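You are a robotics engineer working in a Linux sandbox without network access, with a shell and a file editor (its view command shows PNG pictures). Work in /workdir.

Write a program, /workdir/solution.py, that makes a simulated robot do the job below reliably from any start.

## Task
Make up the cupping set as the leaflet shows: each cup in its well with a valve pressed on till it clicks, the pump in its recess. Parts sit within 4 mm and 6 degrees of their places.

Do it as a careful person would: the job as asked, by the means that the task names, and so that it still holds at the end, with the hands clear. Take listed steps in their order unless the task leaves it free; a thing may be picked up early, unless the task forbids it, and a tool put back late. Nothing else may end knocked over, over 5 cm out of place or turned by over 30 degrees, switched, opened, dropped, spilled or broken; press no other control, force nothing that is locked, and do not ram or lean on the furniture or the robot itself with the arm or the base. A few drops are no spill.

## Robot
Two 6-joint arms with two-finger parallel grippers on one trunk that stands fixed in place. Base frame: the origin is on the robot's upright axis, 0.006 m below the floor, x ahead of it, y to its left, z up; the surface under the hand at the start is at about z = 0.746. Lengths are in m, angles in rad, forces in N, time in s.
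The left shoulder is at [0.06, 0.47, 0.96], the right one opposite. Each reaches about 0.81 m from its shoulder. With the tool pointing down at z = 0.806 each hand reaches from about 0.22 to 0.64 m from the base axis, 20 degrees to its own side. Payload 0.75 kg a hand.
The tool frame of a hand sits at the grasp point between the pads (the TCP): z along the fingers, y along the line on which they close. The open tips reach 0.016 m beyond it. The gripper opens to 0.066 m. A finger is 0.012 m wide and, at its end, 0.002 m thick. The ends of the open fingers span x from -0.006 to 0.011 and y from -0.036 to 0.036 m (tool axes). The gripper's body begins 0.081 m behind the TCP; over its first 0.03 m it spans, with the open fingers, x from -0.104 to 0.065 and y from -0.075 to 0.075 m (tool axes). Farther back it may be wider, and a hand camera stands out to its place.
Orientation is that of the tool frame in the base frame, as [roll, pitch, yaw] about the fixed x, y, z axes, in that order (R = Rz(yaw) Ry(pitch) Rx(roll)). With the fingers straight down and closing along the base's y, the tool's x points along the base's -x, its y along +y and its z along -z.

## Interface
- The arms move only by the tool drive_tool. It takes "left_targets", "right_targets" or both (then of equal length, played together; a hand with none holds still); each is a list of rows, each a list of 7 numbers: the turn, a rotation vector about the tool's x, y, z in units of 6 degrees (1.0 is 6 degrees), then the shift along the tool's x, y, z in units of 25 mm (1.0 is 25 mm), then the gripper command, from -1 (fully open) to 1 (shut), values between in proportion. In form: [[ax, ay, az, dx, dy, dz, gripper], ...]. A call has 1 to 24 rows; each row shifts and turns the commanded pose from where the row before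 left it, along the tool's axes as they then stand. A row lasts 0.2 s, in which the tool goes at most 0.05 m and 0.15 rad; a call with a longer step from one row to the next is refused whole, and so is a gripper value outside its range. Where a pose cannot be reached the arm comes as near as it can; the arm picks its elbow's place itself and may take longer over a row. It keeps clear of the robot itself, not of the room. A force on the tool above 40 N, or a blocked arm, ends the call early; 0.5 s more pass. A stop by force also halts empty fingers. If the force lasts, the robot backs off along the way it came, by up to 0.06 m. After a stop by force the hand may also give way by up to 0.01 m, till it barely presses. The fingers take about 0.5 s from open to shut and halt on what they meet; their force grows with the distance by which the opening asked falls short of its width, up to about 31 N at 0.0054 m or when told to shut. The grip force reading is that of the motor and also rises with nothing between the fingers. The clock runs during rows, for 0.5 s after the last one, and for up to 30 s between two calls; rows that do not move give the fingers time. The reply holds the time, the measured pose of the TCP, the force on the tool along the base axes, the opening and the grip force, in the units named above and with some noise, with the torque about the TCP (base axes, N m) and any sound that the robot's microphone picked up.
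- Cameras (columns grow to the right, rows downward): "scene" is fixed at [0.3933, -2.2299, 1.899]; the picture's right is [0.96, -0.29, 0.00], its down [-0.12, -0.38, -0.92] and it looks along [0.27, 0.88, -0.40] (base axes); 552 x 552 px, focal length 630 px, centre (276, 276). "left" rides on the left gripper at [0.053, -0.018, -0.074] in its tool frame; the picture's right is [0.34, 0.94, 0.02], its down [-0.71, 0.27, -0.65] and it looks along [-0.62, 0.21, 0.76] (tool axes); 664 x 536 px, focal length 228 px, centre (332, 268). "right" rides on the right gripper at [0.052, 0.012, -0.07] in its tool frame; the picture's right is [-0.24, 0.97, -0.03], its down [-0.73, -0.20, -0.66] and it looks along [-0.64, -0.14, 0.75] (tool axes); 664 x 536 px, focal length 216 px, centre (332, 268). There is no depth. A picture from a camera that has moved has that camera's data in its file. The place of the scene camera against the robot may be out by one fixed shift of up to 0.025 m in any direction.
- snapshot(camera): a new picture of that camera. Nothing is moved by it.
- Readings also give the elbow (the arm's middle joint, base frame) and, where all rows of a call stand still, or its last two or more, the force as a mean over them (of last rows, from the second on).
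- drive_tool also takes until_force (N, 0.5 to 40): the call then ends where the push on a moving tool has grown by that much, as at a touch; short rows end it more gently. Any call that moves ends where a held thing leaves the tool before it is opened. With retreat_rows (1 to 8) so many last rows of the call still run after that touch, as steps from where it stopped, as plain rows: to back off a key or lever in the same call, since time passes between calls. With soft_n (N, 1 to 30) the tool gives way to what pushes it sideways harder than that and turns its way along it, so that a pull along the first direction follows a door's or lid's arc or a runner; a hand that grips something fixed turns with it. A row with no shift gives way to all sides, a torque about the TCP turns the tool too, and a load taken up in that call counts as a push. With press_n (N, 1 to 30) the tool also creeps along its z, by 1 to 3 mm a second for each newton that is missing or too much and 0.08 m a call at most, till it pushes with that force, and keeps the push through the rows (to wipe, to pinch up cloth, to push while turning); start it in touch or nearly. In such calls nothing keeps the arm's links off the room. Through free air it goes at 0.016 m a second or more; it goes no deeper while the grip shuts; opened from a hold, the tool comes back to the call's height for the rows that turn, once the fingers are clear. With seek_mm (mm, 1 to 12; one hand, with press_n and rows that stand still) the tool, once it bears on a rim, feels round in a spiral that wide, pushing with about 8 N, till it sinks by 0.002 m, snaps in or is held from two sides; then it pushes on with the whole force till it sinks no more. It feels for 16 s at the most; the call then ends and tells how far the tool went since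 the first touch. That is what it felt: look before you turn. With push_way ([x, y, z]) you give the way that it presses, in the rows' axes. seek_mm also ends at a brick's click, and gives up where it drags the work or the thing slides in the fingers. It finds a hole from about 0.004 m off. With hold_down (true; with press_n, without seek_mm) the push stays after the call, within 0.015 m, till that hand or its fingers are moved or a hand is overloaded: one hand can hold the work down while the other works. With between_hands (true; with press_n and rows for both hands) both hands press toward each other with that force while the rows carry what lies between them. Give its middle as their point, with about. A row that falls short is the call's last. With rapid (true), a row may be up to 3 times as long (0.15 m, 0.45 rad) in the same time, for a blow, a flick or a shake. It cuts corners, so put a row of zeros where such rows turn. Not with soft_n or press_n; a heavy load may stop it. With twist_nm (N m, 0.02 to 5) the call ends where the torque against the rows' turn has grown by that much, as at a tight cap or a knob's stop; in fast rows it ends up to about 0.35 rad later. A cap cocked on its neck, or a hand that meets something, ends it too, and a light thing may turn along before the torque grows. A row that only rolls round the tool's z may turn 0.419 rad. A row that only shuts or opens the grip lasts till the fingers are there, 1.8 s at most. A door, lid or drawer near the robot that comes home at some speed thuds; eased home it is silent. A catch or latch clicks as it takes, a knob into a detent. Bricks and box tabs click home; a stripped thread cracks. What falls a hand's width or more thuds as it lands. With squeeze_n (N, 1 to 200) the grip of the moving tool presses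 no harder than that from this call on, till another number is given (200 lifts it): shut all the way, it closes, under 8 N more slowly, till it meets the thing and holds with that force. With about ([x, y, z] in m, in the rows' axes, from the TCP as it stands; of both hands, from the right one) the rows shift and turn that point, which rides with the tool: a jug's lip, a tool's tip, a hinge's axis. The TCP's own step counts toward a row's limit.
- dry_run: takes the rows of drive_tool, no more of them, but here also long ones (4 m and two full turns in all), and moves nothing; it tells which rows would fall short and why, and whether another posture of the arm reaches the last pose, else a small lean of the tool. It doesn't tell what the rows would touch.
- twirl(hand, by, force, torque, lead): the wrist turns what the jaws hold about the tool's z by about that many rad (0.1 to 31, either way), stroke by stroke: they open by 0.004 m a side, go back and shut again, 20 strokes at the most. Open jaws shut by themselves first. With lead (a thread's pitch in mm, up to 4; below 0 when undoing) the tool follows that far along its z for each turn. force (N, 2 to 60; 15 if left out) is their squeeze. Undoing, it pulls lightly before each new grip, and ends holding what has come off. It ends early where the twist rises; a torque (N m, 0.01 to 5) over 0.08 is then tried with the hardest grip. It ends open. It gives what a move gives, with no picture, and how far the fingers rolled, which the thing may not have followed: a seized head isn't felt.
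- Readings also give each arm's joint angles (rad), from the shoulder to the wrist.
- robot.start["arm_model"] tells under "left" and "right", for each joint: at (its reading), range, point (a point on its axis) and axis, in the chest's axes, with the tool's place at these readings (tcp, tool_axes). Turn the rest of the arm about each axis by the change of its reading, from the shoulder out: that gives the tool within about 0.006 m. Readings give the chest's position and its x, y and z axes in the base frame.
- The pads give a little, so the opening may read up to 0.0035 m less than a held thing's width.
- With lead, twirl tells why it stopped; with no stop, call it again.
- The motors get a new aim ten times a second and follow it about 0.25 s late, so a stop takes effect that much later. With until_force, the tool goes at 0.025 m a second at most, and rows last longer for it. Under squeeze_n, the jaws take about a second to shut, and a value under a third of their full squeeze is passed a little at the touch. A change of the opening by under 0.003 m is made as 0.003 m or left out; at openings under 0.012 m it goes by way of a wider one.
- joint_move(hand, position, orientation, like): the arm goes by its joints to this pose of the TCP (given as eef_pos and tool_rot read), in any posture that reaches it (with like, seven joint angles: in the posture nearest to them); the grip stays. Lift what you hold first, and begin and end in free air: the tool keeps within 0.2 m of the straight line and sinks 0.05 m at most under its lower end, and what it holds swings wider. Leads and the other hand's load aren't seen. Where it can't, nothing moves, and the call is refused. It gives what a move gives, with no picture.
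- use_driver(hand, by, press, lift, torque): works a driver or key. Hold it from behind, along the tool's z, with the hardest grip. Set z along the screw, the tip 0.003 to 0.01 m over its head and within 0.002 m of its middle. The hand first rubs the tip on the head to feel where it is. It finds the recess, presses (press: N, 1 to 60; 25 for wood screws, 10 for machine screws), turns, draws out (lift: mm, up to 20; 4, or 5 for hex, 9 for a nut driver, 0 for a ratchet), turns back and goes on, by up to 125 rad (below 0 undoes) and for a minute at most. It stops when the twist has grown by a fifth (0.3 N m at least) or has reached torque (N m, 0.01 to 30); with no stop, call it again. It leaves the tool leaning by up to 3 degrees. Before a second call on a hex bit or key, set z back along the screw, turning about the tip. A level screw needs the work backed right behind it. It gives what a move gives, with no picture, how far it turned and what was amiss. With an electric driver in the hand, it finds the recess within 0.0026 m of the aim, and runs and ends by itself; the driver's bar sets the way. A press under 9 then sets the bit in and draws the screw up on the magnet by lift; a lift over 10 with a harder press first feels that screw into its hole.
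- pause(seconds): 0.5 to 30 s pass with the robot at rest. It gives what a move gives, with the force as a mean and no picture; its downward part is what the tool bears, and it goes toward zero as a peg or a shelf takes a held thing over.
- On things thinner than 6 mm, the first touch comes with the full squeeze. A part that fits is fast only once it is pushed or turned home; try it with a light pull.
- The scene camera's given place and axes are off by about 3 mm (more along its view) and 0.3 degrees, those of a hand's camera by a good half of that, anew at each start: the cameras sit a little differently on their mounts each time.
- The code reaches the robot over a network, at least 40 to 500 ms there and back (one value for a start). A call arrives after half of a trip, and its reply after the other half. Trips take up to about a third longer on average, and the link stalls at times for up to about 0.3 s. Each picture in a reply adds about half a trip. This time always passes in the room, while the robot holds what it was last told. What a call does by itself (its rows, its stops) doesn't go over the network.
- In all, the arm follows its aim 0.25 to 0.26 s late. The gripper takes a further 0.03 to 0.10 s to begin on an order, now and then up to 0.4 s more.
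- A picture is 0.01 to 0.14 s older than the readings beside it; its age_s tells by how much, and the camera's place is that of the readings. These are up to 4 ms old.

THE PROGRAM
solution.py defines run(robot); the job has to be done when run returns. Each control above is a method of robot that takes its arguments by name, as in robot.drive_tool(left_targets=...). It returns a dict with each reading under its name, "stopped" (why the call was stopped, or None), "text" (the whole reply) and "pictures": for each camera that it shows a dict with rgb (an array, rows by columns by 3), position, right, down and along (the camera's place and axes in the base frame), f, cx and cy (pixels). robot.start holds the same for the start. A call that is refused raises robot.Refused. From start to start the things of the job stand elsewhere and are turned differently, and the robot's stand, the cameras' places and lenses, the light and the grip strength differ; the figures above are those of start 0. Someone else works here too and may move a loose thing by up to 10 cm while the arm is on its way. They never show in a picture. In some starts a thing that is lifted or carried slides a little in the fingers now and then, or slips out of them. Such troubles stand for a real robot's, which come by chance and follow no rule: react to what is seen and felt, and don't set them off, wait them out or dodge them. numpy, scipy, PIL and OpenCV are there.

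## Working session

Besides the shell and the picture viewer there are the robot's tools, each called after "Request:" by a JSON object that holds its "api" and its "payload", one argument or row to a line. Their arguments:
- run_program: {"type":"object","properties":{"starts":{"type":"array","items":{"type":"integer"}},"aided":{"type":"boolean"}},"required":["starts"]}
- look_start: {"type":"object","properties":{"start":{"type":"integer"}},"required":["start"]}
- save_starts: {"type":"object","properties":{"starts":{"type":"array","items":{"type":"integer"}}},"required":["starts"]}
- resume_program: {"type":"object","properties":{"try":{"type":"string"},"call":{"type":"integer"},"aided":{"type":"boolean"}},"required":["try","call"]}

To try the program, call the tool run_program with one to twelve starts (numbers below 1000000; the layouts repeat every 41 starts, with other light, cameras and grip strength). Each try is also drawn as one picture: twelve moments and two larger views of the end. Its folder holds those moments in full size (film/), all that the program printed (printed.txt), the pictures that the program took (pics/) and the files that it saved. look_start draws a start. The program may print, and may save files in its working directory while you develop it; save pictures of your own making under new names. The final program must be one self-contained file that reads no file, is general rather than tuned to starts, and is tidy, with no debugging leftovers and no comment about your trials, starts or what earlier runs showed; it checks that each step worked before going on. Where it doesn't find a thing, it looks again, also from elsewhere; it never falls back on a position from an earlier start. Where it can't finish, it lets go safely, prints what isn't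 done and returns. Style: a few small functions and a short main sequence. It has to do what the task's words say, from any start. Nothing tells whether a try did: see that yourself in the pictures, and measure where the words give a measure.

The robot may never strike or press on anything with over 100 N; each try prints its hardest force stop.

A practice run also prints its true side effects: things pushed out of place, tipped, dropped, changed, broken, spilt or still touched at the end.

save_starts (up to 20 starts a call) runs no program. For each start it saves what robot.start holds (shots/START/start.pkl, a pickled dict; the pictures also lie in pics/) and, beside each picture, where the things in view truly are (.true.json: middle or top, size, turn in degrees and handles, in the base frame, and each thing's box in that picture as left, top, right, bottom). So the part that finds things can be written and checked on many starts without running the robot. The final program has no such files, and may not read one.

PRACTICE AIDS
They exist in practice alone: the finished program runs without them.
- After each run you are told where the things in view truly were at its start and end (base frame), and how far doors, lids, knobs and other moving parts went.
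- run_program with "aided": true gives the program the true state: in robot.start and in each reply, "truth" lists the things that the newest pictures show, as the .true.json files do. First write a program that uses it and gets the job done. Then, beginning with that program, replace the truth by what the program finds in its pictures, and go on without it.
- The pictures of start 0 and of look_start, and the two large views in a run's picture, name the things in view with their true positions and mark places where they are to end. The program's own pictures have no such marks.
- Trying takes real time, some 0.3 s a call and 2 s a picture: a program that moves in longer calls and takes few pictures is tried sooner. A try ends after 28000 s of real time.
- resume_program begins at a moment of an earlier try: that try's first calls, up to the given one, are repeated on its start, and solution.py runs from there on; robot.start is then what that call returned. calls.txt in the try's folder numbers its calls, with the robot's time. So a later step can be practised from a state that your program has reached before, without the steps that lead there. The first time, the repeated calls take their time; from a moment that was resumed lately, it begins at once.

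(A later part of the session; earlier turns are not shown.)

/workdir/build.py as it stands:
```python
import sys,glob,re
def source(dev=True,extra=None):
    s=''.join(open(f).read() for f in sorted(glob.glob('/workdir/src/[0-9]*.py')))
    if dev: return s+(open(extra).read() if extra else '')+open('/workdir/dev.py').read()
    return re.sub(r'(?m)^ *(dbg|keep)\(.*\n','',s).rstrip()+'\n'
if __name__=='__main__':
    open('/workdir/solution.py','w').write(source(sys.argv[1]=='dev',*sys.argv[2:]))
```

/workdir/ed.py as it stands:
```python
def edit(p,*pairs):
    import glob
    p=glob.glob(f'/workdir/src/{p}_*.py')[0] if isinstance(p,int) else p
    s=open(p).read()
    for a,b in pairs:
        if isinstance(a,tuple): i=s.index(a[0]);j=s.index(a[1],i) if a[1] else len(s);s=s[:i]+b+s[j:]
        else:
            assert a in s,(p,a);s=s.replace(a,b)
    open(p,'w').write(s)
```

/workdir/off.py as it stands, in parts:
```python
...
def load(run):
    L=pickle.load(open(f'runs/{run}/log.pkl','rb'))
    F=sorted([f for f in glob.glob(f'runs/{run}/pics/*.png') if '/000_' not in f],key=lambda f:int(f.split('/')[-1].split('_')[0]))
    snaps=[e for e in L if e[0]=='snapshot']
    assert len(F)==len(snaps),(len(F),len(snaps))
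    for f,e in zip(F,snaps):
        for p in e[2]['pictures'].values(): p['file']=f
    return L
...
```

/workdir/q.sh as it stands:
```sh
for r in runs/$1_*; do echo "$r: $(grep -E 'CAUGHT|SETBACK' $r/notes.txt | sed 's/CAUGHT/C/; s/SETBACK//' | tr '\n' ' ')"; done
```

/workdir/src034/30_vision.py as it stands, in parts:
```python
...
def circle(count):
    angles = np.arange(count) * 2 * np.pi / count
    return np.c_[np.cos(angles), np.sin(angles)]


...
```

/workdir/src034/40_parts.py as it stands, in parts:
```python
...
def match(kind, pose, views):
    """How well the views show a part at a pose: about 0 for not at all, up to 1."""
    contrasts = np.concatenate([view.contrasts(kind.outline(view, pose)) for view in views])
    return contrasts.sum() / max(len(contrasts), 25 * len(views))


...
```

Request:
{"api": "run_program", "payload": {
  "starts": [1013,62,87,1022,1023,1024,1025,1026],
  "aided": true
}}

```text
start 1013: the program ran to its end; ended at 1381 s after 659 calls; force stops 0; side effects: none; picture: runs/034_start1013/film.png
truly, at the start (base frame, m): cupping holder middle [0.528, 0.178, 0.758], turned -77.0 degrees; broad vacuum cup middle [0.513, 0.446, 0.789], turned -26.0 degrees; large vacuum cup middle [0.415, 0.466, 0.789], turned -81.0 degrees; medium vacuum cup middle [0.473, 0.531, 0.789], turned -71.0 degrees; small vacuum cup middle [0.428, 0.383, 0.789], turned -81.0 degrees; slim vacuum cup middle [0.375, 0.557, 0.789], turned -45.0 degrees; hand pump middle [0.629, -0.215, 0.771], turned 159.0 degrees; red valve middle [0.534, -0.006, 0.758], turned 98.0 degrees; red valve middle [0.517, -0.19, 0.765], turned -169.0 degrees; red valve middle [0.593, -0.232, 0.765], turned -60.0 degrees; vacuum cup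 board middle [0.46, 0.471, 0.752], turned -81.0 degrees
truly, at the end (base frame, m): cupping holder middle [0.528, 0.179, 0.758], turned -77.0 degrees; broad vacuum cup middle [0.541, 0.3, 0.788], turned -39.0 degrees; large vacuum cup middle [0.557, 0.232, 0.788], turned -106.0 degrees; medium vacuum cup middle [0.572, 0.169, 0.788], turned -110.0 degrees; small vacuum cup middle [0.584, 0.115, 0.788], turned 38.0 degrees; slim vacuum cup middle [0.596, 0.063, 0.788], turned 52.0 degrees; hand pump middle [0.486, 0.168, 0.771], turned -78.0 degrees; red valve middle [0.557, 0.232, 0.822], turned 163.0 degrees; red valve middle [0.584, 0.115, 0.822], turned 150.0 degrees; red valve middle [0.541, 0.3, 0.822], turned 144.0 degrees; red valve middle [0.572, 0.169, 0.822], turned 161.0 degrees; vacuum cup board middle [0.46, 0.471, 0.752], turned -81.0 degrees
Setback: the valve is not where it was expected.
The set is made up.
cpu 174 calls 660

start 62: the program ran to its end; ended at 1490 s after 745 calls; force stops 0; side effects: none; picture: runs/034_start62/film.png
truly, at the start (base frame, m): cupping holder middle [0.429, 0.39, 0.746], turned -55.0 degrees; broad vacuum cup middle [0.296, 0.598, 0.776], turned 36.0 degrees; large vacuum cup middle [0.199, 0.606, 0.776], turned -50.0 degrees; medium vacuum cup middle [0.216, 0.694, 0.776], turned -73.0 degrees; small vacuum cup middle [0.252, 0.542, 0.776], turned -49.0 degrees; slim vacuum cup middle [0.151, 0.682, 0.776], turned 150.0 degrees; hand pump middle [0.603, 0.119, 0.759], turned -58.0 degrees; red valve middle [0.625, -0.084, 0.743], turned 151.0 degrees; red valve middle [0.558, 0.247, 0.743], turned 170.0 degrees; red valve middle [0.526, 0.227, 0.743], turned -159.0 degrees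; red valve middle [0.583, 0.077, 0.752], turned -18.0 degrees; red valve middle [0.56, 0.01, 0.752], turned -71.0 degrees; vacuum cup board middle [0.232, 0.633, 0.739], turned -49.0 degrees
truly, at the end (base frame, m): cupping holder middle [0.429, 0.39, 0.746], turned -55.0 degrees; broad vacuum cup middle [0.396, 0.508, 0.775], turned 7.0 degrees; large vacuum cup middle [0.435, 0.449, 0.775], turned -45.0 degrees; medium vacuum cup middle [0.473, 0.398, 0.775], turned -140.0 degrees; small vacuum cup middle [0.505, 0.352, 0.775], turned -103.0 degrees; slim vacuum cup middle [0.534, 0.309, 0.775], turned 63.0 degrees; hand pump middle [0.395, 0.364, 0.758], turned -55.0 degrees; red valve middle [0.435, 0.449, 0.809], turned 164.0 degrees; red valve middle [0.473, 0.398, 0.809], turned -179.0 degrees; red valve middle [0.396, 0.508, 0.809], turned 69.0 degrees; red valve middle [0.534, 0.309, 0.809], turned 151.0 degrees; red valve middle [0.505, 0.352, 0.809], turned 145.0 degrees; vacuum cup board middle [0.232, 0.633, 0.739], turned -49.0 degrees
Setback: the valve on the medium cup does not go in.
Setback: the pump slipped out of the fingers.
The set is made up.
cpu 173 calls 746

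start 87: the program ran to its end; ended at 1387 s after 628 calls; force stops 0; side effects: none; picture: runs/034_start87/film.png
truly, at the start (base frame, m): cupping holder middle [0.425, -0.058, 0.748], turned -101.0 degrees; broad vacuum cup middle [0.495, 0.201, 0.778], turned -101.0 degrees; large vacuum cup middle [0.428, 0.267, 0.778], turned -110.0 degrees; medium vacuum cup middle [0.472, 0.31, 0.778], turned 37.0 degrees; small vacuum cup middle [0.399, 0.188, 0.778], turned -110.0 degrees; slim vacuum cup middle [0.425, 0.334, 0.778], turned -111.0 degrees; hand pump middle [0.42, -0.382, 0.761], turned 95.0 degrees; red valve middle [0.408, -0.25, 0.745], turned 98.0 degrees; red valve middle [0.337, -0.451, 0.754], turned 14.0 degrees; red valve middle [0.292, -0.446, 0.754], turned -26.0 degrees; red valve middle [0.284, -0.393, 0.748], turned 108.0 degrees; red valve middle [0.293, -0.518, 0.745], turned -77.0 degrees; valve board middle [0.372, -0.379, 0.741], turned -102.0 degrees; vacuum cup board middle [0.47, 0.25, 0.741], turned -110.0 degrees; cupping set leaflet middle [0.694, -0.14, 0.87], turned -91.0 degrees
truly, at the end (base frame, m): cupping holder middle [0.426, -0.057, 0.748], turned -101.0 degrees; broad vacuum cup middle [0.488, 0.047, 0.777], turned -113.0 degrees; large vacuum cup middle [0.475, -0.019, 0.777], turned -158.0 degrees; medium vacuum cup middle [0.461, -0.083, 0.777], turned 167.0 degrees; small vacuum cup middle [0.452, -0.138, 0.777], turned -132.0 degrees; slim vacuum cup middle [0.441, -0.19, 0.777], turned -179.0 degrees; hand pump middle [0.382, -0.049, 0.76], turned -101.0 degrees; red valve middle [0.441, -0.19, 0.811], turned 167.0 degrees; red valve middle [0.475, -0.019, 0.811], turned 114.0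 degrees; red valve middle [0.461, -0.083, 0.811], turned -147.0 degrees; red valve middle [0.452, -0.138, 0.811], turned 180.0 degrees; red valve middle [0.488, 0.047, 0.811], turned 22.0 degrees; valve board middle [0.372, -0.379, 0.741], turned -102.0 degrees; vacuum cup board middle [0.47, 0.25, 0.741], turned -110.0 degrees
The set is made up.
cpu 168 calls 629

start 1022: the program ran to its end; ended at 1361 s after 578 calls; force stops 0; side effects: none; picture: runs/034_start1022/film.png
truly, at the start (base frame, m): cupping holder middle [0.508, 0.101, 0.756], turned -75.0 degrees; broad vacuum cup middle [0.46, 0.352, 0.786], turned -132.0 degrees; large vacuum cup middle [0.352, 0.384, 0.786], turned -73.0 degrees; medium vacuum cup middle [0.418, 0.444, 0.786], turned -177.0 degrees; small vacuum cup middle [0.376, 0.304, 0.786], turned -73.0 degrees; slim vacuum cup middle [0.294, 0.451, 0.786], turned 11.0 degrees; hand pump middle [0.598, -0.176, 0.769], turned -97.0 degrees; red valve middle [0.485, -0.16, 0.765], turned 100.0 degrees; red valve middle [0.494, -0.207, 0.765], turned 100.0 degrees; red valve middle [0.527, -0.345, 0.763], turned 137.0 degrees; red valve middle [0.614, -0.338, 0.763], turned -37.0 degrees; red valve middle [0.573, -0.325, 0.763], turned 92.0 degrees; vacuum cup board middle [0.395, 0.395, 0.75], turned -73.0 degrees
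truly, at the end (base frame, m): cupping holder middle [0.508, 0.101, 0.756], turned -75.0 degrees; broad vacuum cup middle [0.518, 0.223, 0.785], turned -144.0 degrees; large vacuum cup middle [0.537, 0.155, 0.785], turned -92.0 degrees; medium vacuum cup middle [0.552, 0.093, 0.785], turned 160.0 degrees; small vacuum cup middle [0.565, 0.039, 0.785], turned 124.0 degrees; slim vacuum cup middle [0.579, -0.012, 0.785], turned 113.0 degrees; hand pump middle [0.466, 0.088, 0.768], turned -76.0 degrees; red valve middle [0.579, -0.012, 0.819], turned -154.0 degrees; red valve middle [0.565, 0.039, 0.819], turned 123.0 degrees; red valve middle [0.552, 0.093, 0.819], turned -170.0 degrees; red valve middle [0.537, 0.155, 0.819], turned 110.0 degrees; red valve middle [0.518, 0.223, 0.819], turned 173.0 degrees; vacuum cup board middle [0.395, 0.395, 0.75], turned -73.0 degrees; valve board middle [0.55, -0.245, 0.75], turned -80.0 degrees
The set is made up.
cpu 135 calls 579

start 1023: the program ran to its end; ended at 1511 s after 638 calls; force stops 0; side effects: none; picture: runs/034_start1023/film.png
truly, at the start (base frame, m): cupping holder middle [0.456, 0.001, 0.756], turned -98.0 degrees; broad vacuum cup middle [0.568, 0.273, 0.782], turned -129.0 degrees; large vacuum cup middle [0.478, 0.377, 0.786], turned -138.0 degrees; medium vacuum cup middle [0.537, 0.377, 0.786], turned 163.0 degrees; small vacuum cup middle [0.494, 0.214, 0.786], turned 135.0 degrees; slim vacuum cup middle [0.416, 0.422, 0.786], turned -168.0 degrees; hand pump middle [0.448, -0.268, 0.769], turned -115.0 degrees; red valve middle [0.337, -0.205, 0.765], turned 80.0 degrees; red valve middle [0.322, -0.316, 0.762], turned -146.0 degrees; red valve middle [0.261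, -0.385, 0.756], turned -137.0 degrees; red valve middle [0.415, -0.417, 0.762], turned 74.0 degrees; red valve middle [0.32, -0.47, 0.753], turned -162.0 degrees; valve board middle [0.368, -0.308, 0.749], turned -100.0 degrees
truly, at the end (base frame, m): cupping holder middle [0.455, 0.001, 0.756], turned -99.0 degrees; broad vacuum cup middle [0.513, 0.11, 0.785], turned -156.0 degrees; large vacuum cup middle [0.503, 0.04, 0.785], turned -176.0 degrees; medium vacuum cup middle [0.492, -0.023, 0.785], turned -78.0 degrees; small vacuum cup middle [0.484, -0.078, 0.785], turned 91.0 degrees; slim vacuum cup middle [0.474, -0.131, 0.785], turned 120.0 degrees; hand pump middle [0.412, 0.007, 0.768], turned -98.0 degrees; red valve middle [0.503, 0.04, 0.819], turned -124.0 degrees; red valve middle [0.513, 0.11, 0.819], turned 97.0 degrees; red valve middle [0.492, -0.023, 0.819], turned 96.0 degrees; red valve middle [0.474, -0.131, 0.819], turned 80.0 degrees; red valve middle [0.484, -0.078, 0.819], turned 46.0 degrees; valve board middle [0.368, -0.307, 0.749], turned -100.0 degrees; vacuum cup board middle [0.474, 0.313, 0.749], turned -100.0 degrees
Setback: the valve is not where it was expected.
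The set is made up.
cpu 157 calls 639

start 1024: the program ran to its end; ended at 1472 s after 644 calls; force stops 0; side effects: none; picture: runs/034_start1024/film.png
truly, at the start (base frame, m): cupping holder middle [0.419, -0.179, 0.749], turned -103.0 degrees; broad vacuum cup middle [0.502, 0.059, 0.779], turned 55.0 degrees; large vacuum cup middle [0.419, 0.16, 0.779], turned -105.0 degrees; medium vacuum cup middle [0.524, 0.179, 0.779], turned 45.0 degrees; small vacuum cup middle [0.427, 0.266, 0.779], turned 29.0 degrees; slim vacuum cup middle [0.407, 0.214, 0.779], turned 44.0 degrees; hand pump middle [0.332, -0.484, 0.762], turned 77.0 degrees; red valve middle [0.284, -0.373, 0.758], turned 79.0 degrees; red valve middle [0.275, -0.42, 0.758], turned 79.0 degrees; red valve middle [0.377, -0.373, 0.755], turned 107.0 degrees; red valve middle [0.267, -0.571, 0.755], turned -3.0 degrees; red valve middle [0.436, -0.476, 0.746], turned 51.0 degrees; vacuum cup board middle [0.462, 0.146, 0.742], turned -105.0 degrees; valve board middle [0.313, -0.477, 0.742], turned -101.0 degrees
truly, at the end (base frame, m): cupping holder middle [0.42, -0.179, 0.749], turned -103.0 degrees; broad vacuum cup middle [0.485, -0.076, 0.778], turned 26.0 degrees; large vacuum cup middle [0.469, -0.144, 0.778], turned -144.0 degrees; medium vacuum cup middle [0.456, -0.206, 0.778], turned -11.0 degrees; small vacuum cup middle [0.442, -0.262, 0.778], turned -32.0 degrees; slim vacuum cup middle [0.43, -0.312, 0.778], turned -16.0 degrees; hand pump middle [0.377, -0.169, 0.761], turned -103.0 degrees; red valve middle [0.485, -0.076, 0.812], turned -144.0 degrees; red valve middle [0.469, -0.144, 0.812], turned 75.0 degrees; red valve middle [0.442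, -0.262, 0.812], turned -166.0 degrees; red valve middle [0.43, -0.312, 0.812], turned -141.0 degrees; red valve middle [0.456, -0.206, 0.812], turned -12.0 degrees; valve board middle [0.312, -0.477, 0.742], turned -101.0 degrees
The set is made up.
cpu 169 calls 645

start 1025: the program ran to its end; ended at 1419 s after 671 calls; force stops 0; side effects: none; picture: runs/034_start1025/film.png
truly, at the start (base frame, m): cupping holder middle [0.522, 0.124, 0.742], turned -81.0 degrees; broad vacuum cup middle [0.513, 0.43, 0.772], turned -23.0 degrees; large vacuum cup middle [0.41, 0.428, 0.772], turned -81.0 degrees; medium vacuum cup middle [0.458, 0.524, 0.772], turned 158.0 degrees; small vacuum cup middle [0.487, 0.337, 0.772], turned -116.0 degrees; slim vacuum cup middle [0.323, 0.453, 0.747], turned -100.0 degrees; hand pump middle [0.596, -0.209, 0.755], turned -74.0 degrees; red valve middle [0.487, -0.103, 0.751], turned 99.0 degrees; red valve middle [0.493, -0.33, 0.739], turned -179.0 degrees; red valve middle [0.46, -0.246, 0.739], turned 152.0 degrees; red valve middle [0.535, -0.276, 0.748], turned 171.0 degrees; vacuum cup board middle [0.455, 0.433, 0.735], turned -81.0 degrees; valve board middle [0.549, -0.19, 0.735], turned -81.0 degrees
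truly, at the end (base frame, m): cupping holder middle [0.523, 0.124, 0.742], turned -81.0 degrees; broad vacuum cup middle [0.546, 0.245, 0.771], turned -42.0 degrees; large vacuum cup middle [0.555, 0.175, 0.771], turned -107.0 degrees; medium vacuum cup middle [0.567, 0.111, 0.771], turned 115.0 degrees; small vacuum cup middle [0.574, 0.055, 0.771], turned 14.0 degrees; slim vacuum cup middle [0.582, 0.004, 0.771], turned 161.0 degrees; hand pump middle [0.479, 0.117, 0.754], turned -81.0 degrees; red valve middle [0.555, 0.175, 0.805], turned 136.0 degrees; red valve middle [0.546, 0.245, 0.805], turned 145.0 degrees; red valve middle [0.567, 0.111, 0.805], turned -47.0 degrees; red valve middle [0.574, 0.055, 0.805], turned 170.0 degrees; red valve middle [0.582, 0.004, 0.805], turned -59.0 degrees; vacuum cup board middle [0.455, 0.433, 0.735], turned -81.0 degrees
Setback: the slim cup is not where it was expected.
The set is made up.
cpu 158 calls 672

start 1026: the program ran to its end; ended at 1447 s after 575 calls; force stops 0; side effects: none; picture: runs/034_start1026/film.png
truly, at the start (base frame, m): cupping holder middle [0.482, -0.006, 0.758], turned -84.0 degrees; broad vacuum cup middle [0.501, 0.246, 0.789], turned 147.0 degrees; large vacuum cup middle [0.397, 0.299, 0.789], turned -87.0 degrees; medium vacuum cup middle [0.465, 0.31, 0.789], turned 123.0 degrees; small vacuum cup middle [0.401, 0.215, 0.789], turned -87.0 degrees; slim vacuum cup middle [0.373, 0.384, 0.789], turned 54.0 degrees; hand pump middle [0.504, -0.318, 0.771], turned 95.0 degrees; red valve middle [0.49, -0.21, 0.765], turned 72.0 degrees; red valve middle [0.351, -0.443, 0.756], turned 2.0 degrees; red valve middle [0.41, -0.33, 0.765], turned -33.0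 degrees; red valve middle [0.43, -0.367, 0.765], turned -34.0 degrees; red valve middle [0.466, -0.474, 0.756], turned -46.0 degrees; valve board middle [0.475, -0.32, 0.752], turned -85.0 degrees; vacuum cup board middle [0.442, 0.299, 0.752], turned -87.0 degrees
truly, at the end (base frame, m): cupping holder middle [0.482, -0.006, 0.758], turned -84.0 degrees; broad vacuum cup middle [0.511, 0.112, 0.788], turned 135.0 degrees; large vacuum cup middle [0.519, 0.043, 0.788], turned -122.0 degrees; medium vacuum cup middle [0.524, -0.02, 0.788], turned -113.0 degrees; small vacuum cup middle [0.529, -0.077, 0.788], turned -126.0 degrees; slim vacuum cup middle [0.534, -0.128, 0.788], turned -10.0 degrees; hand pump middle [0.439, -0.012, 0.771], turned -85.0 degrees; red valve middle [0.534, -0.128, 0.822], turned -136.0 degrees; red valve middle [0.529, -0.077, 0.822], turned -123.0 degrees; red valve middle [0.519, 0.043, 0.822], turned -153.0 degrees; red valve middle [0.511, 0.112, 0.822], turned -55.0 degrees; red valve middle [0.524, -0.02, 0.822], turned 30.0 degrees; vacuum cup board middle [0.442, 0.299, 0.752], turned -87.0 degrees; valve board middle [0.475, -0.32, 0.752], turned -85.0 degrees
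Setback: the valve is not where it was expected.
The set is made up.
cpu 139 calls 576
```

```bash
cd /workdir; bash q.sh 034 | cut -c1-300; grep -B75 "does not go in" runs/034_start62/notes.txt | grep -E "held|lowered" | cut -c1-130 | head -14
```

```text
runs/034_start1013: [212] C [424]  the valve is not where it was expected 
runs/034_start1022: 
runs/034_start1023: [76] C [130] C [169] C [526]  the valve is not where it was expected 
runs/034_start1024: [85] C [90] C [98] C 
runs/034_start1025: [73]  the slim cup is not where it was expected [232] C [241] C [251] C [259] C [525] C 
runs/034_start1026: [401]  the valve is not where it was expected 
runs/034_start62: [220] C [412] C [417] C [425] C [430] C [435] C [440] C [445] C [451] C [456] C [464] C [465]  the valve on the medium cup does not go in [639] C [694]  the pump slipped out of the fingers 
runs/034_start87: [151] C [156] C [165] C [480] C [487] C [493] C [498] C 
[412] lowered False [ 2.5 -0.2 9.5] [-2.1 1.5 9. ]
[415] held [(0.84), (0.23)] 0.84 0.84 [ 0.5 -0.4 0.4] [-2.9 -0.8 -0.1] | true [2, -3, -1] T1
[417] lowered False [ 2.9 -0.2 8.7] [-3.1 0.5 7.8]
[420] held [(0.84), (0.2)] 0.77 0.78 [-0. 0.1 -0.3] [-6.1 -0.3 -0.4] | true [1, -4, -1] T0
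[425] lowered False [ 4.2 -0.3 9.7] [-4.1 -0.5 9.2]
[428] held [(0.82), (0.08)] 0.73 0.75 [ 0.1 -0.1 -0.1] [-3.2 0.2 -0.2] | true [2, -3, -1] T1
[430] lowered False [ 3.6 -0.6 8.6] [-1.8 0.1 7.7]
[433] held [(0.83), (0.09)] 0.74 0.76 [ 0.3 -0.1 -0.1] [-1. 0.7 -0. ] | true [2, -4, -1] T0
[435] lowered False [2.3 0.2 8.5] [-3. 2.1 8. ]
[438] held [(0.79), (0.14)] 0.75 0.79 [0.1 0.1 0. ] [-2.3 0.3 -0.1] | true [2, -4, -1] T1
[440] lowered False [ 2.5 -0.8 8.4] [-4.2 1.3 10.3]
[443] held [(0.86), (0.08)] 0.76 0.77 [-0.7 -0.2 -0.1] [-1.4 -0.4 -0. ] | true [1, -4, -1] T0
[445] lowered False [ 2.3 -0.5 8.9] [-3.6 1.4 8.3]
[448] held [(0.78), (0.28)] 0.8 0.81 [0.4 0.2 0. ] [-3.8 -0.1 -0.2] | true [1, -4, -1] T1
```

```bash
cd /workdir && cat > t71.py <<'E'
import re,glob,pickle,sys,numpy as np
# true radial offset valve-cup (outward +) above, and after lowering, for runs of catches
for d in sorted(glob.glob('runs/02[5-9]*')+glob.glob('runs/03[0345]*')):
    N=open(d+'/notes.txt').read().split('PLAN');L=None
    for blk in N[1:]:
        if 'valve' not in blk[:20] or blk.count('CAUGHT')<int(sys.argv[1]): continue
        L=L or pickle.load(open(d+'/log.pkl','rb'));out=[]
        def rel(i,q):
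            T=L[i][2].get('truth') or []
            side='left' if ' left ' in blk[:70] else 'right';p=np.array(L[i][2][side+'_eef_pos'])
            V=[np.array(t['centre']) for t in T if t['name']=='red valve'];C=[np.array(t['centre']) for t in T if t['name'].endswith('cup')]
            if not V or not C: return '?'
            v=min(V,key=lambda c:np.linalg.norm(c-p));c=min(C,key=lambda c:np.linalg.norm((c-v)[:2]));o=(v-c)*1000
            return f'{o[0]*np.cos(q)+o[1]*np.sin(q):.1f}/{-o[0]*np.sin(q)+o[1]*np.cos(q):.0f}'
        for l in blk.splitlines():
            m=re.match(r'\[(\d+)\] above .*\] \[([-\d.]+),',l)
            if m: i=int(m.group(1));q=float(m.group(2));out.append(rel(i,q)+'>'+rel(i+1,q))
            if 'lowered True' in l: out.append('IN')
        print(d[5:],' '.join(out))
E
python3 t71.py 3
```

```text
025_start207 1.4/-0>2.0/-1 -0.6/1>1.4/-0 1.4/-0>3.0/1 1.6/1>2.2/0 -0.6/1>0.6/-1 IN
027_start226 0.9/1>0.9/1 0.9/1>0.9/1 0.9/1>1.9/1 1.9/2>1.9/2 1.9/2>1.9/2 1.9/2>1.9/1 1.9/1>0.9/1 1.9/2>1.9/1 1.9/1>1.9/1 1.9/1>1.9/1
027_start87 1.4/-0>2.0/-1 2.8/-0>1.4/-0 0.8/1>1.4/-0 2.0/-1>2.8/-0 -0.6/1>0.0/0 IN
027_start87 0.7/1>1.3/-1 1.4/-0>2.1/-1 0.7/-1>-0.1/-1 1.4/-0>0.0/0 IN
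028_start227 1.4/0>0.8/-1 0.0/0>0.1/-1 2.2/-1>1.4/0 0.7/1>0.7/1 -0.8/1>1.5/-1 0.0/0>2.0/2 -0.6/-1>1.3/2 0.8/-1>2.3/-2 2.1/1>2.6/3 -2.2/1>0.0/0 IN
028_start230 1.4/0>1.4/0 1.4/0>0.7/1 0.0/0>1.4/0 1.4/0>1.5/-1 -0.8/1>1.3/2 0.2/-3>0.8/-2 2.1/1>3.4/2 -2.2/1>-1.4/-0 IN
033_start1013 -0.9/-0>0.4/-1 -3.1/2>-1.3/0 -3.1/-0>-1.8/-1 -4.0/1>-2.7/1 -4.9/-1>-4.5/0 -3.6/-2>-2.3/-2 -5.7/3>-2.6/3 -5.4/-3>-3.2/-3 -4.5/0>-1.8/1 -6.7/0>-5.4/-0
034_start62 -2.0/-0>-1.2/1 -4.1/0>-3.1/0 -4.7/-2>-3.9/-1 -4.3/1>-2.1/1 -5.9/-1>-5.1/0 -4.9/-1>-3.8/-2 -4.3/1>-3.5/2 -6.7/-2>-5.7/-2 -4.1/0>-3.3/1 -8.0/-0>-6.4/2
034_start87 1.4/-0>2.1/-1 0.7/1>0.7/1 -0.7/-1>1.4/-0 -0.7/-1>0.7/-2 -2.1/1>-1.4/1 IN
```

```bash
cd /workdir && cat > e_.py <<'E'
from ed import edit
edit(80,
('''    drift = np.zeros(2)    # how far a valve has strayed sideways on its way down
''','''    drift = np.zeros(2)    # half of what a valve last strayed sideways on its way down; every other aim allows for it
'''),
('''circle(8)[3 * catches % 8] - drift) @ aim''','''circle(8)[3 * catches % 8] - catches % 2 * drift) @ aim'''),
('''drift = (drift + np.clip(off[:2], -0.003, 0.003)) / 2''','''drift = np.clip(off[:2], -0.003, 0.003) / 2'''))
E
python3 e_.py && python3 build.py dev && python3 -c "import solution" && cp -r src src035
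```

```text
(no output)
```

Request:
{"api": "run_program", "payload": {
  "starts": [62,1027,1028,1029,1030,1031,1032,1033],
  "aided": true
}}

```text
start 62: the program ran to its end; ended at 1414 s after 671 calls; force stops 0; side effects: none; picture: runs/035_start62/film.png
truly, at the start (base frame, m): cupping holder middle [0.429, 0.39, 0.746], turned -55.0 degrees; broad vacuum cup middle [0.296, 0.598, 0.776], turned 36.0 degrees; large vacuum cup middle [0.199, 0.606, 0.776], turned -50.0 degrees; medium vacuum cup middle [0.216, 0.694, 0.776], turned -73.0 degrees; small vacuum cup middle [0.252, 0.542, 0.776], turned -49.0 degrees; slim vacuum cup middle [0.151, 0.682, 0.776], turned 150.0 degrees; hand pump middle [0.603, 0.119, 0.759], turned -58.0 degrees; red valve middle [0.625, -0.084, 0.743], turned 151.0 degrees; red valve middle [0.558, 0.247, 0.743], turned 170.0 degrees; red valve middle [0.526, 0.227, 0.743], turned -159.0 degrees; red valve middle [0.583, 0.077, 0.752], turned -18.0 degrees; red valve middle [0.56, 0.01, 0.752], turned -71.0 degrees; vacuum cup board middle [0.232, 0.633, 0.739], turned -49.0 degrees
truly, at the end (base frame, m): cupping holder middle [0.429, 0.39, 0.746], turned -55.0 degrees; broad vacuum cup middle [0.396, 0.507, 0.775], turned 13.0 degrees; large vacuum cup middle [0.436, 0.452, 0.775], turned -48.0 degrees; medium vacuum cup middle [0.471, 0.398, 0.775], turned -144.0 degrees; small vacuum cup middle [0.505, 0.352, 0.775], turned -105.0 degrees; slim vacuum cup middle [0.535, 0.309, 0.775], turned 60.0 degrees; hand pump middle [0.396, 0.363, 0.758], turned -55.0 degrees; red valve middle [0.396, 0.507, 0.809], turned 105.0 degrees; red valve middle [0.436, 0.452, 0.809], turned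 80.0 degrees; red valve middle [0.471, 0.398, 0.809], turned 158.0 degrees; red valve middle [0.535, 0.309, 0.809], turned 149.0 degrees; red valve middle [0.505, 0.352, 0.809], turned -180.0 degrees; vacuum cup board middle [0.232, 0.633, 0.739], turned -49.0 degrees
Setback: the pump slipped out of the fingers.
Setback: stopped in row 7 (left hand): the held thing left the tool; the commanded pose is now the measured one.
The set is made up.
cpu 188 calls 672

start 1027: the program ran to its end; ended at 1179 s after 574 calls; force stops 0; side effects: none; picture: runs/035_start1027/film.png
truly, at the start (base frame, m): cupping holder middle [0.417, -0.038, 0.748], turned -80.0 degrees; broad vacuum cup middle [0.376, 0.23, 0.778], turned 45.0 degrees; large vacuum cup middle [0.277, 0.244, 0.778], turned -75.0 degrees; medium vacuum cup middle [0.311, 0.33, 0.778], turned -150.0 degrees; small vacuum cup middle [0.374, 0.367, 0.778], turned -70.0 degrees; slim vacuum cup middle [0.256, 0.33, 0.778], turned -4.0 degrees; hand pump middle [0.516, -0.321, 0.761], turned 121.0 degrees; red valve middle [0.439, -0.482, 0.745], turned 62.0 degrees; red valve middle [0.424, -0.36, 0.754], turned 89.0 degrees; red valve middle [0.423, -0.398, 0.754], turned 80.0 degrees; red valve middle [0.482, -0.395, 0.754], turned -20.0 degrees; red valve middle [0.569, -0.448, 0.745], turned 10.0 degrees; vacuum cup board middle [0.321, 0.254, 0.741], turned -75.0 degrees; valve board middle [0.482, -0.339, 0.741], turned -72.0 degrees; cupping set leaflet middle [0.691, 0.03, 0.87], turned -95.0 degrees
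truly, at the end (base frame, m): cupping holder middle [0.417, -0.038, 0.748], turned -80.0 degrees; broad vacuum cup middle [0.437, 0.082, 0.777], turned 36.0 degrees; large vacuum cup middle [0.45, 0.013, 0.777], turned -73.0 degrees; medium vacuum cup middle [0.46, -0.05, 0.777], turned 27.0 degrees; small vacuum cup middle [0.468, -0.104, 0.777], turned -161.0 degrees; slim vacuum cup middle [0.478, -0.155, 0.777], turned -83.0 degrees; hand pump middle [0.374, -0.047, 0.76], turned -79.0 degrees; red valve middle [0.437, 0.082, 0.811], turned -111.0 degrees; red valve middle [0.46, -0.05, 0.811], turned -121.0 degrees; red valve middle [0.468, -0.104, 0.811], turned -123.0 degrees; red valve middle [0.45, 0.013, 0.811], turned -129.0 degrees; red valve middle [0.478, -0.155, 0.811], turned -150.0 degrees; valve board middle [0.481, -0.339, 0.741], turned -73.0 degrees; vacuum cup board middle [0.321, 0.254, 0.741], turned -75.0 degrees
Setback: the large cup is not where it was expected.
The set is made up.
cpu 171 calls 575

start 1028: the program ran to its end; ended at 1283 s after 593 calls; force stops 0; side effects: none; picture: runs/035_start1028/film.png
truly, at the start (base frame, m): cupping holder middle [0.552, -0.043, 0.757], turned -98.0 degrees; broad vacuum cup middle [0.628, 0.268, 0.787], turned -97.0 degrees; large vacuum cup middle [0.533, 0.28, 0.787], turned -98.0 degrees; medium vacuum cup middle [0.652, 0.339, 0.787], turned 40.0 degrees; small vacuum cup middle [0.576, 0.171, 0.787], turned -130.0 degrees; slim vacuum cup middle [0.529, 0.371, 0.787], turned -23.0 degrees; hand pump middle [0.54, -0.401, 0.77], turned -162.0 degrees; red valve middle [0.454, -0.251, 0.766], turned 82.0 degrees; red valve middle [0.53, -0.215, 0.757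], turned 75.0 degrees; red valve middle [0.436, -0.353, 0.766], turned 73.0 degrees; red valve middle [0.396, -0.409, 0.757], turned -75.0 degrees; red valve middle [0.439, -0.457, 0.764], turned -96.0 degrees; valve board middle [0.488, -0.352, 0.751], turned -98.0 degrees; vacuum cup board middle [0.577, 0.271, 0.751], turned -98.0 degrees
truly, at the end (base frame, m): cupping holder middle [0.552, -0.043, 0.757], turned -98.0 degrees; broad vacuum cup middle [0.608, 0.066, 0.786], turned -115.0 degrees; large vacuum cup middle [0.597, -0.005, 0.786], turned 143.0 degrees; medium vacuum cup middle [0.588, -0.066, 0.786], turned -10.0 degrees; small vacuum cup middle [0.58, -0.125, 0.786], turned -172.0 degrees; slim vacuum cup middle [0.574, -0.175, 0.786], turned -83.0 degrees; hand pump middle [0.508, -0.039, 0.769], turned -98.0 degrees; red valve middle [0.608, 0.066, 0.82], turned 121.0 degrees; red valve middle [0.58, -0.125, 0.82], turned 39.0 degrees; red valve middle [0.597, -0.005, 0.82], turned 97.0 degrees; red valve middle [0.588, -0.066, 0.82], turned -16.0 degrees; valve board middle [0.488, -0.352, 0.751], turned -98.0 degrees; vacuum cup board middle [0.577, 0.271, 0.751], turned -98.0 degrees
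The set is made up.
cpu 145 calls 594

start 1029: the program ran to its end; ended at 1222 s after 606 calls; force stops 0; side effects: none; picture: runs/035_start1029/film.png
truly, at the start (base frame, m): cupping holder middle [0.488, -0.021, 0.753], turned -100.0 degrees; broad vacuum cup middle [0.562, 0.279, 0.783], turned -83.0 degrees; large vacuum cup middle [0.478, 0.303, 0.783], turned -100.0 degrees; medium vacuum cup middle [0.574, 0.358, 0.783], turned 113.0 degrees; small vacuum cup middle [0.62, 0.379, 0.783], turned -149.0 degrees; slim vacuum cup middle [0.51, 0.354, 0.783], turned 23.0 degrees; hand pump middle [0.475, -0.295, 0.766], turned 79.0 degrees; red valve middle [0.424, -0.212, 0.76], turned 138.0 degrees; red valve middle [0.403, -0.476, 0.75], turned -9.0 degrees; red valve middle [0.416, -0.287, 0.76], turned 80.0 degrees; red valve middle [0.325, -0.39, 0.76], turned 62.0 degrees; red valve middle [0.449, -0.479, 0.753], turned -98.0 degrees; vacuum cup board middle [0.522, 0.293, 0.747], turned -100.0 degrees; valve board middle [0.406, -0.327, 0.747], turned -97.0 degrees
truly, at the end (base frame, m): cupping holder middle [0.488, -0.021, 0.753], turned -100.0 degrees; broad vacuum cup middle [0.547, 0.086, 0.782], turned -101.0 degrees; large vacuum cup middle [0.536, 0.018, 0.782], turned 88.0 degrees; medium vacuum cup middle [0.525, -0.045, 0.782], turned 57.0 degrees; small vacuum cup middle [0.515, -0.101, 0.782], turned 146.0 degrees; slim vacuum cup middle [0.505, -0.152, 0.782], turned -40.0 degrees; hand pump middle [0.445, -0.014, 0.765], turned -99.0 degrees; red valve middle [0.505, -0.152, 0.816], turned -140.0 degrees; red valve middle [0.515, -0.101, 0.816], turned -111.0 degrees; red valve middle [0.525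, -0.045, 0.816], turned -149.0 degrees; red valve middle [0.547, 0.086, 0.816], turned -169.0 degrees; red valve middle [0.536, 0.018, 0.816], turned -52.0 degrees; valve board middle [0.406, -0.327, 0.747], turned -97.0 degrees; vacuum cup board middle [0.522, 0.293, 0.747], turned -100.0 degrees
The set is made up.
cpu 140 calls 607

start 1030: the program ran to its end; ended at 1182 s after 552 calls; force stops 0; side effects: none; picture: runs/035_start1030/film.png
truly, at the start (base frame, m): cupping holder middle [0.425, -0.058, 0.753], turned -101.0 degrees; broad vacuum cup middle [0.495, 0.201, 0.783], turned -101.0 degrees; large vacuum cup middle [0.428, 0.267, 0.783], turned -110.0 degrees; medium vacuum cup middle [0.472, 0.31, 0.783], turned 37.0 degrees; small vacuum cup middle [0.399, 0.188, 0.783], turned -110.0 degrees; slim vacuum cup middle [0.425, 0.334, 0.783], turned -111.0 degrees; hand pump middle [0.42, -0.382, 0.766], turned 95.0 degrees; red valve middle [0.408, -0.25, 0.75], turned 98.0 degrees; red valve middle [0.337, -0.451, 0.759], turned 14.0 degrees; red valve middle [0.292, -0.446, 0.759], turned -26.0 degrees; red valve middle [0.284, -0.393, 0.753], turned 108.0 degrees; red valve middle [0.293, -0.518, 0.75], turned -77.0 degrees; valve board middle [0.372, -0.379, 0.746], turned -102.0 degrees; vacuum cup board middle [0.47, 0.25, 0.746], turned -110.0 degrees
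truly, at the end (base frame, m): cupping holder middle [0.426, -0.057, 0.753], turned -101.0 degrees; broad vacuum cup middle [0.489, 0.048, 0.782], turned -114.0 degrees; large vacuum cup middle [0.474, -0.02, 0.782], turned -163.0 degrees; medium vacuum cup middle [0.461, -0.083, 0.782], turned 177.0 degrees; small vacuum cup middle [0.452, -0.138, 0.782], turned -131.0 degrees; slim vacuum cup middle [0.442, -0.189, 0.782], turned -179.0 degrees; hand pump middle [0.383, -0.05, 0.765], turned -101.0 degrees; red valve middle [0.442, -0.189, 0.816], turned 171.0 degrees; red valve middle [0.474, -0.02, 0.816], turned -155.0 degrees; red valve middle [0.461, -0.083, 0.816], turned -149.0 degrees; red valve middle [0.452, -0.138, 0.816], turned -177.0 degrees; red valve middle [0.489, 0.048, 0.816], turned 22.0 degrees; valve board middle [0.375, -0.38, 0.746], turned -101.0 degrees; vacuum cup board middle [0.47, 0.25, 0.746], turned -110.0 degrees
The set is made up.
cpu 173 calls 553

start 1031: the program ran to its end; ended at 1474 s after 654 calls; force stops 0; side effects: none; picture: runs/035_start1031/film.png
truly, at the start (base frame, m): cupping holder middle [0.494, -0.194, 0.742], turned -100.0 degrees; broad vacuum cup middle [0.486, 0.161, 0.772], turned 120.0 degrees; large vacuum cup middle [0.57, 0.085, 0.772], turned -30.0 degrees; medium vacuum cup middle [0.587, 0.161, 0.772], turned 112.0 degrees; small vacuum cup middle [0.552, 0.028, 0.772], turned -146.0 degrees; slim vacuum cup middle [0.483, 0.24, 0.772], turned 43.0 degrees; hand pump middle [0.433, -0.472, 0.755], turned 83.0 degrees; red valve middle [0.357, -0.388, 0.751], turned 85.0 degrees; red valve middle [0.353, -0.436, 0.751], turned 85.0 degrees; red valve middle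 [0.312, -0.465, 0.739], turned -100.0 degrees; red valve middle [0.335, -0.506, 0.751], turned -38.0 degrees; red valve middle [0.403, -0.621, 0.739], turned -9.0 degrees; vacuum cup board middle [0.53, 0.129, 0.735], turned -108.0 degrees; valve board middle [0.397, -0.487, 0.735], turned -95.0 degrees
truly, at the end (base frame, m): cupping holder middle [0.493, -0.194, 0.742], turned -100.0 degrees; broad vacuum cup middle [0.553, -0.088, 0.771], turned 74.0 degrees; large vacuum cup middle [0.54, -0.155, 0.771], turned -75.0 degrees; medium vacuum cup middle [0.529, -0.221, 0.771], turned 64.0 degrees; small vacuum cup middle [0.519, -0.274, 0.771], turned -57.0 degrees; slim vacuum cup middle [0.51, -0.326, 0.771], turned -33.0 degrees; hand pump middle [0.449, -0.187, 0.754], turned -100.0 degrees; red valve middle [0.54, -0.155, 0.805], turned 106.0 degrees; red valve middle [0.553, -0.088, 0.805], turned -35.0 degrees; red valve middle [0.519, -0.274, 0.805], turned 103.0 degrees; red valve middle [0.529, -0.221, 0.805], turned -3.0 degrees; red valve middle [0.51, -0.326, 0.805], turned -178.0 degrees; valve board middle [0.397, -0.487, 0.735], turned -95.0 degrees
Setback: the large cup is not where it was expected.
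The set is made up.
cpu 166 calls 655

start 1032: the program ran to its end; ended at 1528 s after 702 calls; force stops 0; side effects: none; picture: runs/035_start1032/film.png
truly, at the start (base frame, m): cupping holder middle [0.527, 0.001, 0.756], turned -91.0 degrees; broad vacuum cup middle [0.554, 0.295, 0.786], turned 133.0 degrees; large vacuum cup middle [0.514, 0.367, 0.786], turned 70.0 degrees; medium vacuum cup middle [0.447, 0.37, 0.786], turned 48.0 degrees; small vacuum cup middle [0.563, 0.215, 0.786], turned -8.0 degrees; slim vacuum cup middle [0.444, 0.424, 0.786], turned 108.0 degrees; hand pump middle [0.522, -0.329, 0.769], turned 77.0 degrees; red valve middle [0.4, -0.341, 0.753], turned -88.0 degrees; red valve middle [0.534, -0.443, 0.753], turned 10.0 degrees; red valve middle [0.542, -0.209, 0.762], turned 14.0 degrees; red valve middle [0.477, -0.374, 0.762], turned 145.0 degrees; red valve middle [0.439, -0.403, 0.762], turned -130.0 degrees; vacuum cup board middle [0.516, 0.322, 0.749], turned -88.0 degrees; valve board middle [0.497, -0.313, 0.749], turned -90.0 degrees
truly, at the end (base frame, m): cupping holder middle [0.527, 0.002, 0.756], turned -91.0 degrees; broad vacuum cup middle [0.569, 0.116, 0.785], turned 119.0 degrees; large vacuum cup middle [0.566, 0.045, 0.785], turned -166.0 degrees; medium vacuum cup middle [0.567, -0.018, 0.785], turned 7.0 degrees; small vacuum cup middle [0.565, -0.074, 0.785], turned -59.0 degrees; slim vacuum cup middle [0.564, -0.126, 0.785], turned 39.0 degrees; hand pump middle [0.482, 0.002, 0.768], turned -91.0 degrees; red valve middle [0.565, -0.074, 0.819], turned -125.0 degrees; red valve middle [0.569, 0.116, 0.819], turned 98.0 degrees; red valve middle [0.564, -0.126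, 0.819], turned -159.0 degrees; red valve middle [0.567, -0.018, 0.819], turned -154.0 degrees; red valve middle [0.566, 0.045, 0.819], turned 125.0 degrees; valve board middle [0.497, -0.313, 0.749], turned -90.0 degrees; vacuum cup board middle [0.516, 0.322, 0.749], turned -88.0 degrees
Setback: the fingers do not get down beside the valve.
The set is made up.
cpu 183 calls 703

start 1033: the program ran to its end; ended at 1280 s after 620 calls; force stops 0; side effects: none; picture: runs/035_start1033/film.png
truly, at the start (base frame, m): cupping holder middle [0.406, -0.156, 0.751], turned -99.0 degrees; broad vacuum cup middle [0.463, 0.127, 0.781], turned -90.0 degrees; large vacuum cup middle [0.389, 0.159, 0.781], turned -94.0 degrees; medium vacuum cup middle [0.453, 0.221, 0.781], turned 117.0 degrees; small vacuum cup middle [0.382, 0.075, 0.781], turned -94.0 degrees; slim vacuum cup middle [0.369, 0.248, 0.781], turned 94.0 degrees; hand pump middle [0.38, -0.474, 0.764], turned 85.0 degrees; red valve middle [0.307, -0.36, 0.76], turned 80.0 degrees; red valve middle [0.299, -0.407, 0.76], turned 80.0 degrees; red valve middle [0.265, -0.493, 0.757], turned -82.0 degrees; red valve middle [0.369, -0.601, 0.75], turned -124.0 degrees; red valve middle [0.272, -0.596, 0.748], turned -106.0 degrees; vacuum cup board middle [0.433, 0.153, 0.744], turned -94.0 degrees; valve board middle [0.337, -0.463, 0.744], turned -100.0 degrees
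truly, at the end (base frame, m): cupping holder middle [0.406, -0.156, 0.751], turned -99.0 degrees; broad vacuum cup middle [0.463, -0.049, 0.78], turned 9.0 degrees; large vacuum cup middle [0.452, -0.117, 0.78], turned -133.0 degrees; medium vacuum cup middle [0.444, -0.179, 0.78], turned 62.0 degrees; small vacuum cup middle [0.436, -0.236, 0.78], turned -108.0 degrees; slim vacuum cup middle [0.426, -0.289, 0.78], turned 32.0 degrees; hand pump middle [0.362, -0.15, 0.763], turned -98.0 degrees; red valve middle [0.463, -0.049, 0.814], turned 8.0 degrees; red valve middle [0.452, -0.117, 0.814], turned 108.0 degrees; red valve middle [0.436, -0.236, 0.814], turned -132.0 degrees; red valve middle [0.426, -0.289, 0.814], turned -143.0 degrees; red valve middle [0.444, -0.179, 0.814], turned -94.0 degrees; valve board middle [0.337, -0.463, 0.744], turned -100.0 degrees
The set is made up.
cpu 165 calls 621
```

```bash
cd /workdir && bash q.sh 035 2>&1 | tail -60; ls
```

```text
runs/035_start1027: [55]  the large cup is not where it was expected [509] C [514] C 
runs/035_start1028: [558] C [566] C [573] C 
runs/035_start1029: [161] C [174] C [179] C [188] C [584] C 
runs/035_start1030: [311] C [527] C [534] C 
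runs/035_start1031: [139]  the large cup is not where it was expected [332] C [417] C 
runs/035_start1032: [82] C [498]  the fingers do not get down beside the valve [556] C [624] C [630] C [636] C [643] C 
runs/035_start1033: [142] C [239] C [424] C [431] C [437] C [445] C 
runs/035_start62: [415] C [420] C [456]  the pump slipped out of the fingers [513] C [642]  stopped in row 7 (left hand): the held thing left the tool; the commanded pose is now the measured one [645]  in recover 
__pycache__
a1.py
a10.py
a11.py
a2.py
a3.py
a4.py
a5.py
a6.py
a7.py
a8.py
a9.py
build.py
c.py
cal.pkl
chk.py
close0.pkl
dev.py
e_.py
ed.py
ends.txt
lay.py
mem.py
mock.sh
mont.py
n.sh
off.py
pics
pm.py
q.sh
resume.py
rp.py
runs
s.sh
shots
solution.py
src
src018
src019
src020
src023
src024
src025
src026
src027
src028
src029
src031
src033
src034
src035
start0
state.py
states
t1.py
t10.py
t11.py
t12.py
t13.py
t14.py
t15.py
t16.py
t17.py
t18.py
t19.py
t2.py
t20.py
t21.py
t22.py
t23.py
t24.py
t25.py
t26.py
t27.py
t28.py
t29.py
t3.py
t30.py
t31.py
t32.py
t33.py
t34.py
t35.py
t36.py
t37.py
t38.py
t39.py
t4.py
t40.py
t41.py
t42.py
t43.py
t44.py
t45.py
t46.py
t47.py
t48.py
t49.py
t5.py
t50.py
t51.py
t52.py
t53.py
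t54.py
t55.py
t56.py
t57.py
t58.py
t59.py
t6.py
t60.py
t61.py
t62.py
t63.py
t64.py
t65.py
t66.py
t67.py
t68.py
t69.py
t7.py
t70.py
t71.py
t8.py
t9.py
tr.py
v.py
x1.py
x2.py
xlib.py
zoom.py
```

```bash
cd /workdir && python3 build.py final && python3 -m py_compile solution.py && wc solution.py && awk 'length>120' solution.py | head; grep -n "dbg\|keep(" solution.py | head; cat chk.py; tail -30 ends.txt
```

```text
 1592  9695 78086 solution.py
import numpy as np,sys
for l in open('ends.txt').read().splitlines()[-int(sys.argv[1]):]:
    h,c,p,v=(np.array(x.split(),float) for x in l.split('|'));a=np.radians(h[4]);R=np.array([[np.cos(a),-np.sin(a)],[np.sin(a),np.cos(a)]])
    c=c.reshape(5,3);e=np.linalg.norm((c[:,:2]-h[1:3])@R-np.c_[[-115,-45.5,18,75.5,127],[40]*5],axis=1)
    print(int(h[0]),'cups off max',e.max().round(1),'dz',set((c[:,2]-h[3]-29).tolist()),'pump in holder',((p[:2]-h[1:3])@R).round(1),'dz',p[2]-h[3]-12,'yaw',p[3]-h[4],'valves dz',v[0]-c[0,2]-34)
1001 540 13 750 -82 | 564 133 779 573 64 779 582 0 779 591 -55 779 597 -107 779 | 496 6 762 -82 | 813
1002 448 21 743 -86 | 479 138 772 484 68 772 488 5 772 494 -51 772 498 -101 772 | 403 15 755 -86 | 806
1003 422 10 742 -93 | 468 122 771 463 53 771 460 -11 771 456 -68 771 455 -118 771 | 378 11 754 -93 | 805
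1004 385 20 743 -76 | 396 141 772 413 74 772 427 12 772 440 -42 772 456 -93 772 | 342 8 755 -76 | 806
1005 579 -28 758 -100 | 639 79 787 625 9 787 614 -53 787 607 -109 787 596 -161 787 | 536 -21 770 -100 | 821
1006 388 -9 753 -94 | 435 102 782 431 33 782 425 -31 782 424 -87 782 418 -140 782 | 344 -6 765 -95 | 816
1007 371 81 756 -77 | 385 202 785 399 135 785 413 72 785 428 16 785 439 -34 785 | 329 72 768 -77 | 819
1008 393 -114 761 -96 | 443 -2 790 439 -74 790 431 -135 790 425 -193 790 422 -244 790 | 349 -112 773 -95 | 824
1009 543 -91 746 -102 | 605 13 775 591 -55 775 577 -117 775 565 -172 775 556 -223 775 | 499 -82 758 -102 | 809
1010 471 -3 752 -89 | 510 112 781 509 42 781 512 -20 781 512 -77 781 513 -128 781 | 427 -4 764 -89 | 815
1011 466 42 746 -80 | 487 164 775 499 95 775 508 31 775 519 -26 775 528 -75 775 | 424 34 758 -80 | 809
1012 457 7 756 -78 | 473 126 785 487 59 785 499 -3 785 513 -57 785 524 -110 785 | 414 -4 768 -78 | 819
1013 528 179 758 -77 | 542 299 788 556 231 788 571 170 788 583 115 788 596 63 788 | 486 168 770 -77 | 822
1014 543 112 741 -80 | 564 232 770 575 165 770 586 101 770 595 45 770 605 -6 770 | 499 103 753 -80 | 804
1015 456 21 755 -84 | 484 140 784 491 71 784 498 7 784 503 -51 784 508 -100 784 | 412 16 767 -85 | 818
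1016 524 36 760 -90 | 564 152 789 565 80 789 563 18 789 563 -39 789 563 -92 789 | 479 36 772 -90 | 823
```

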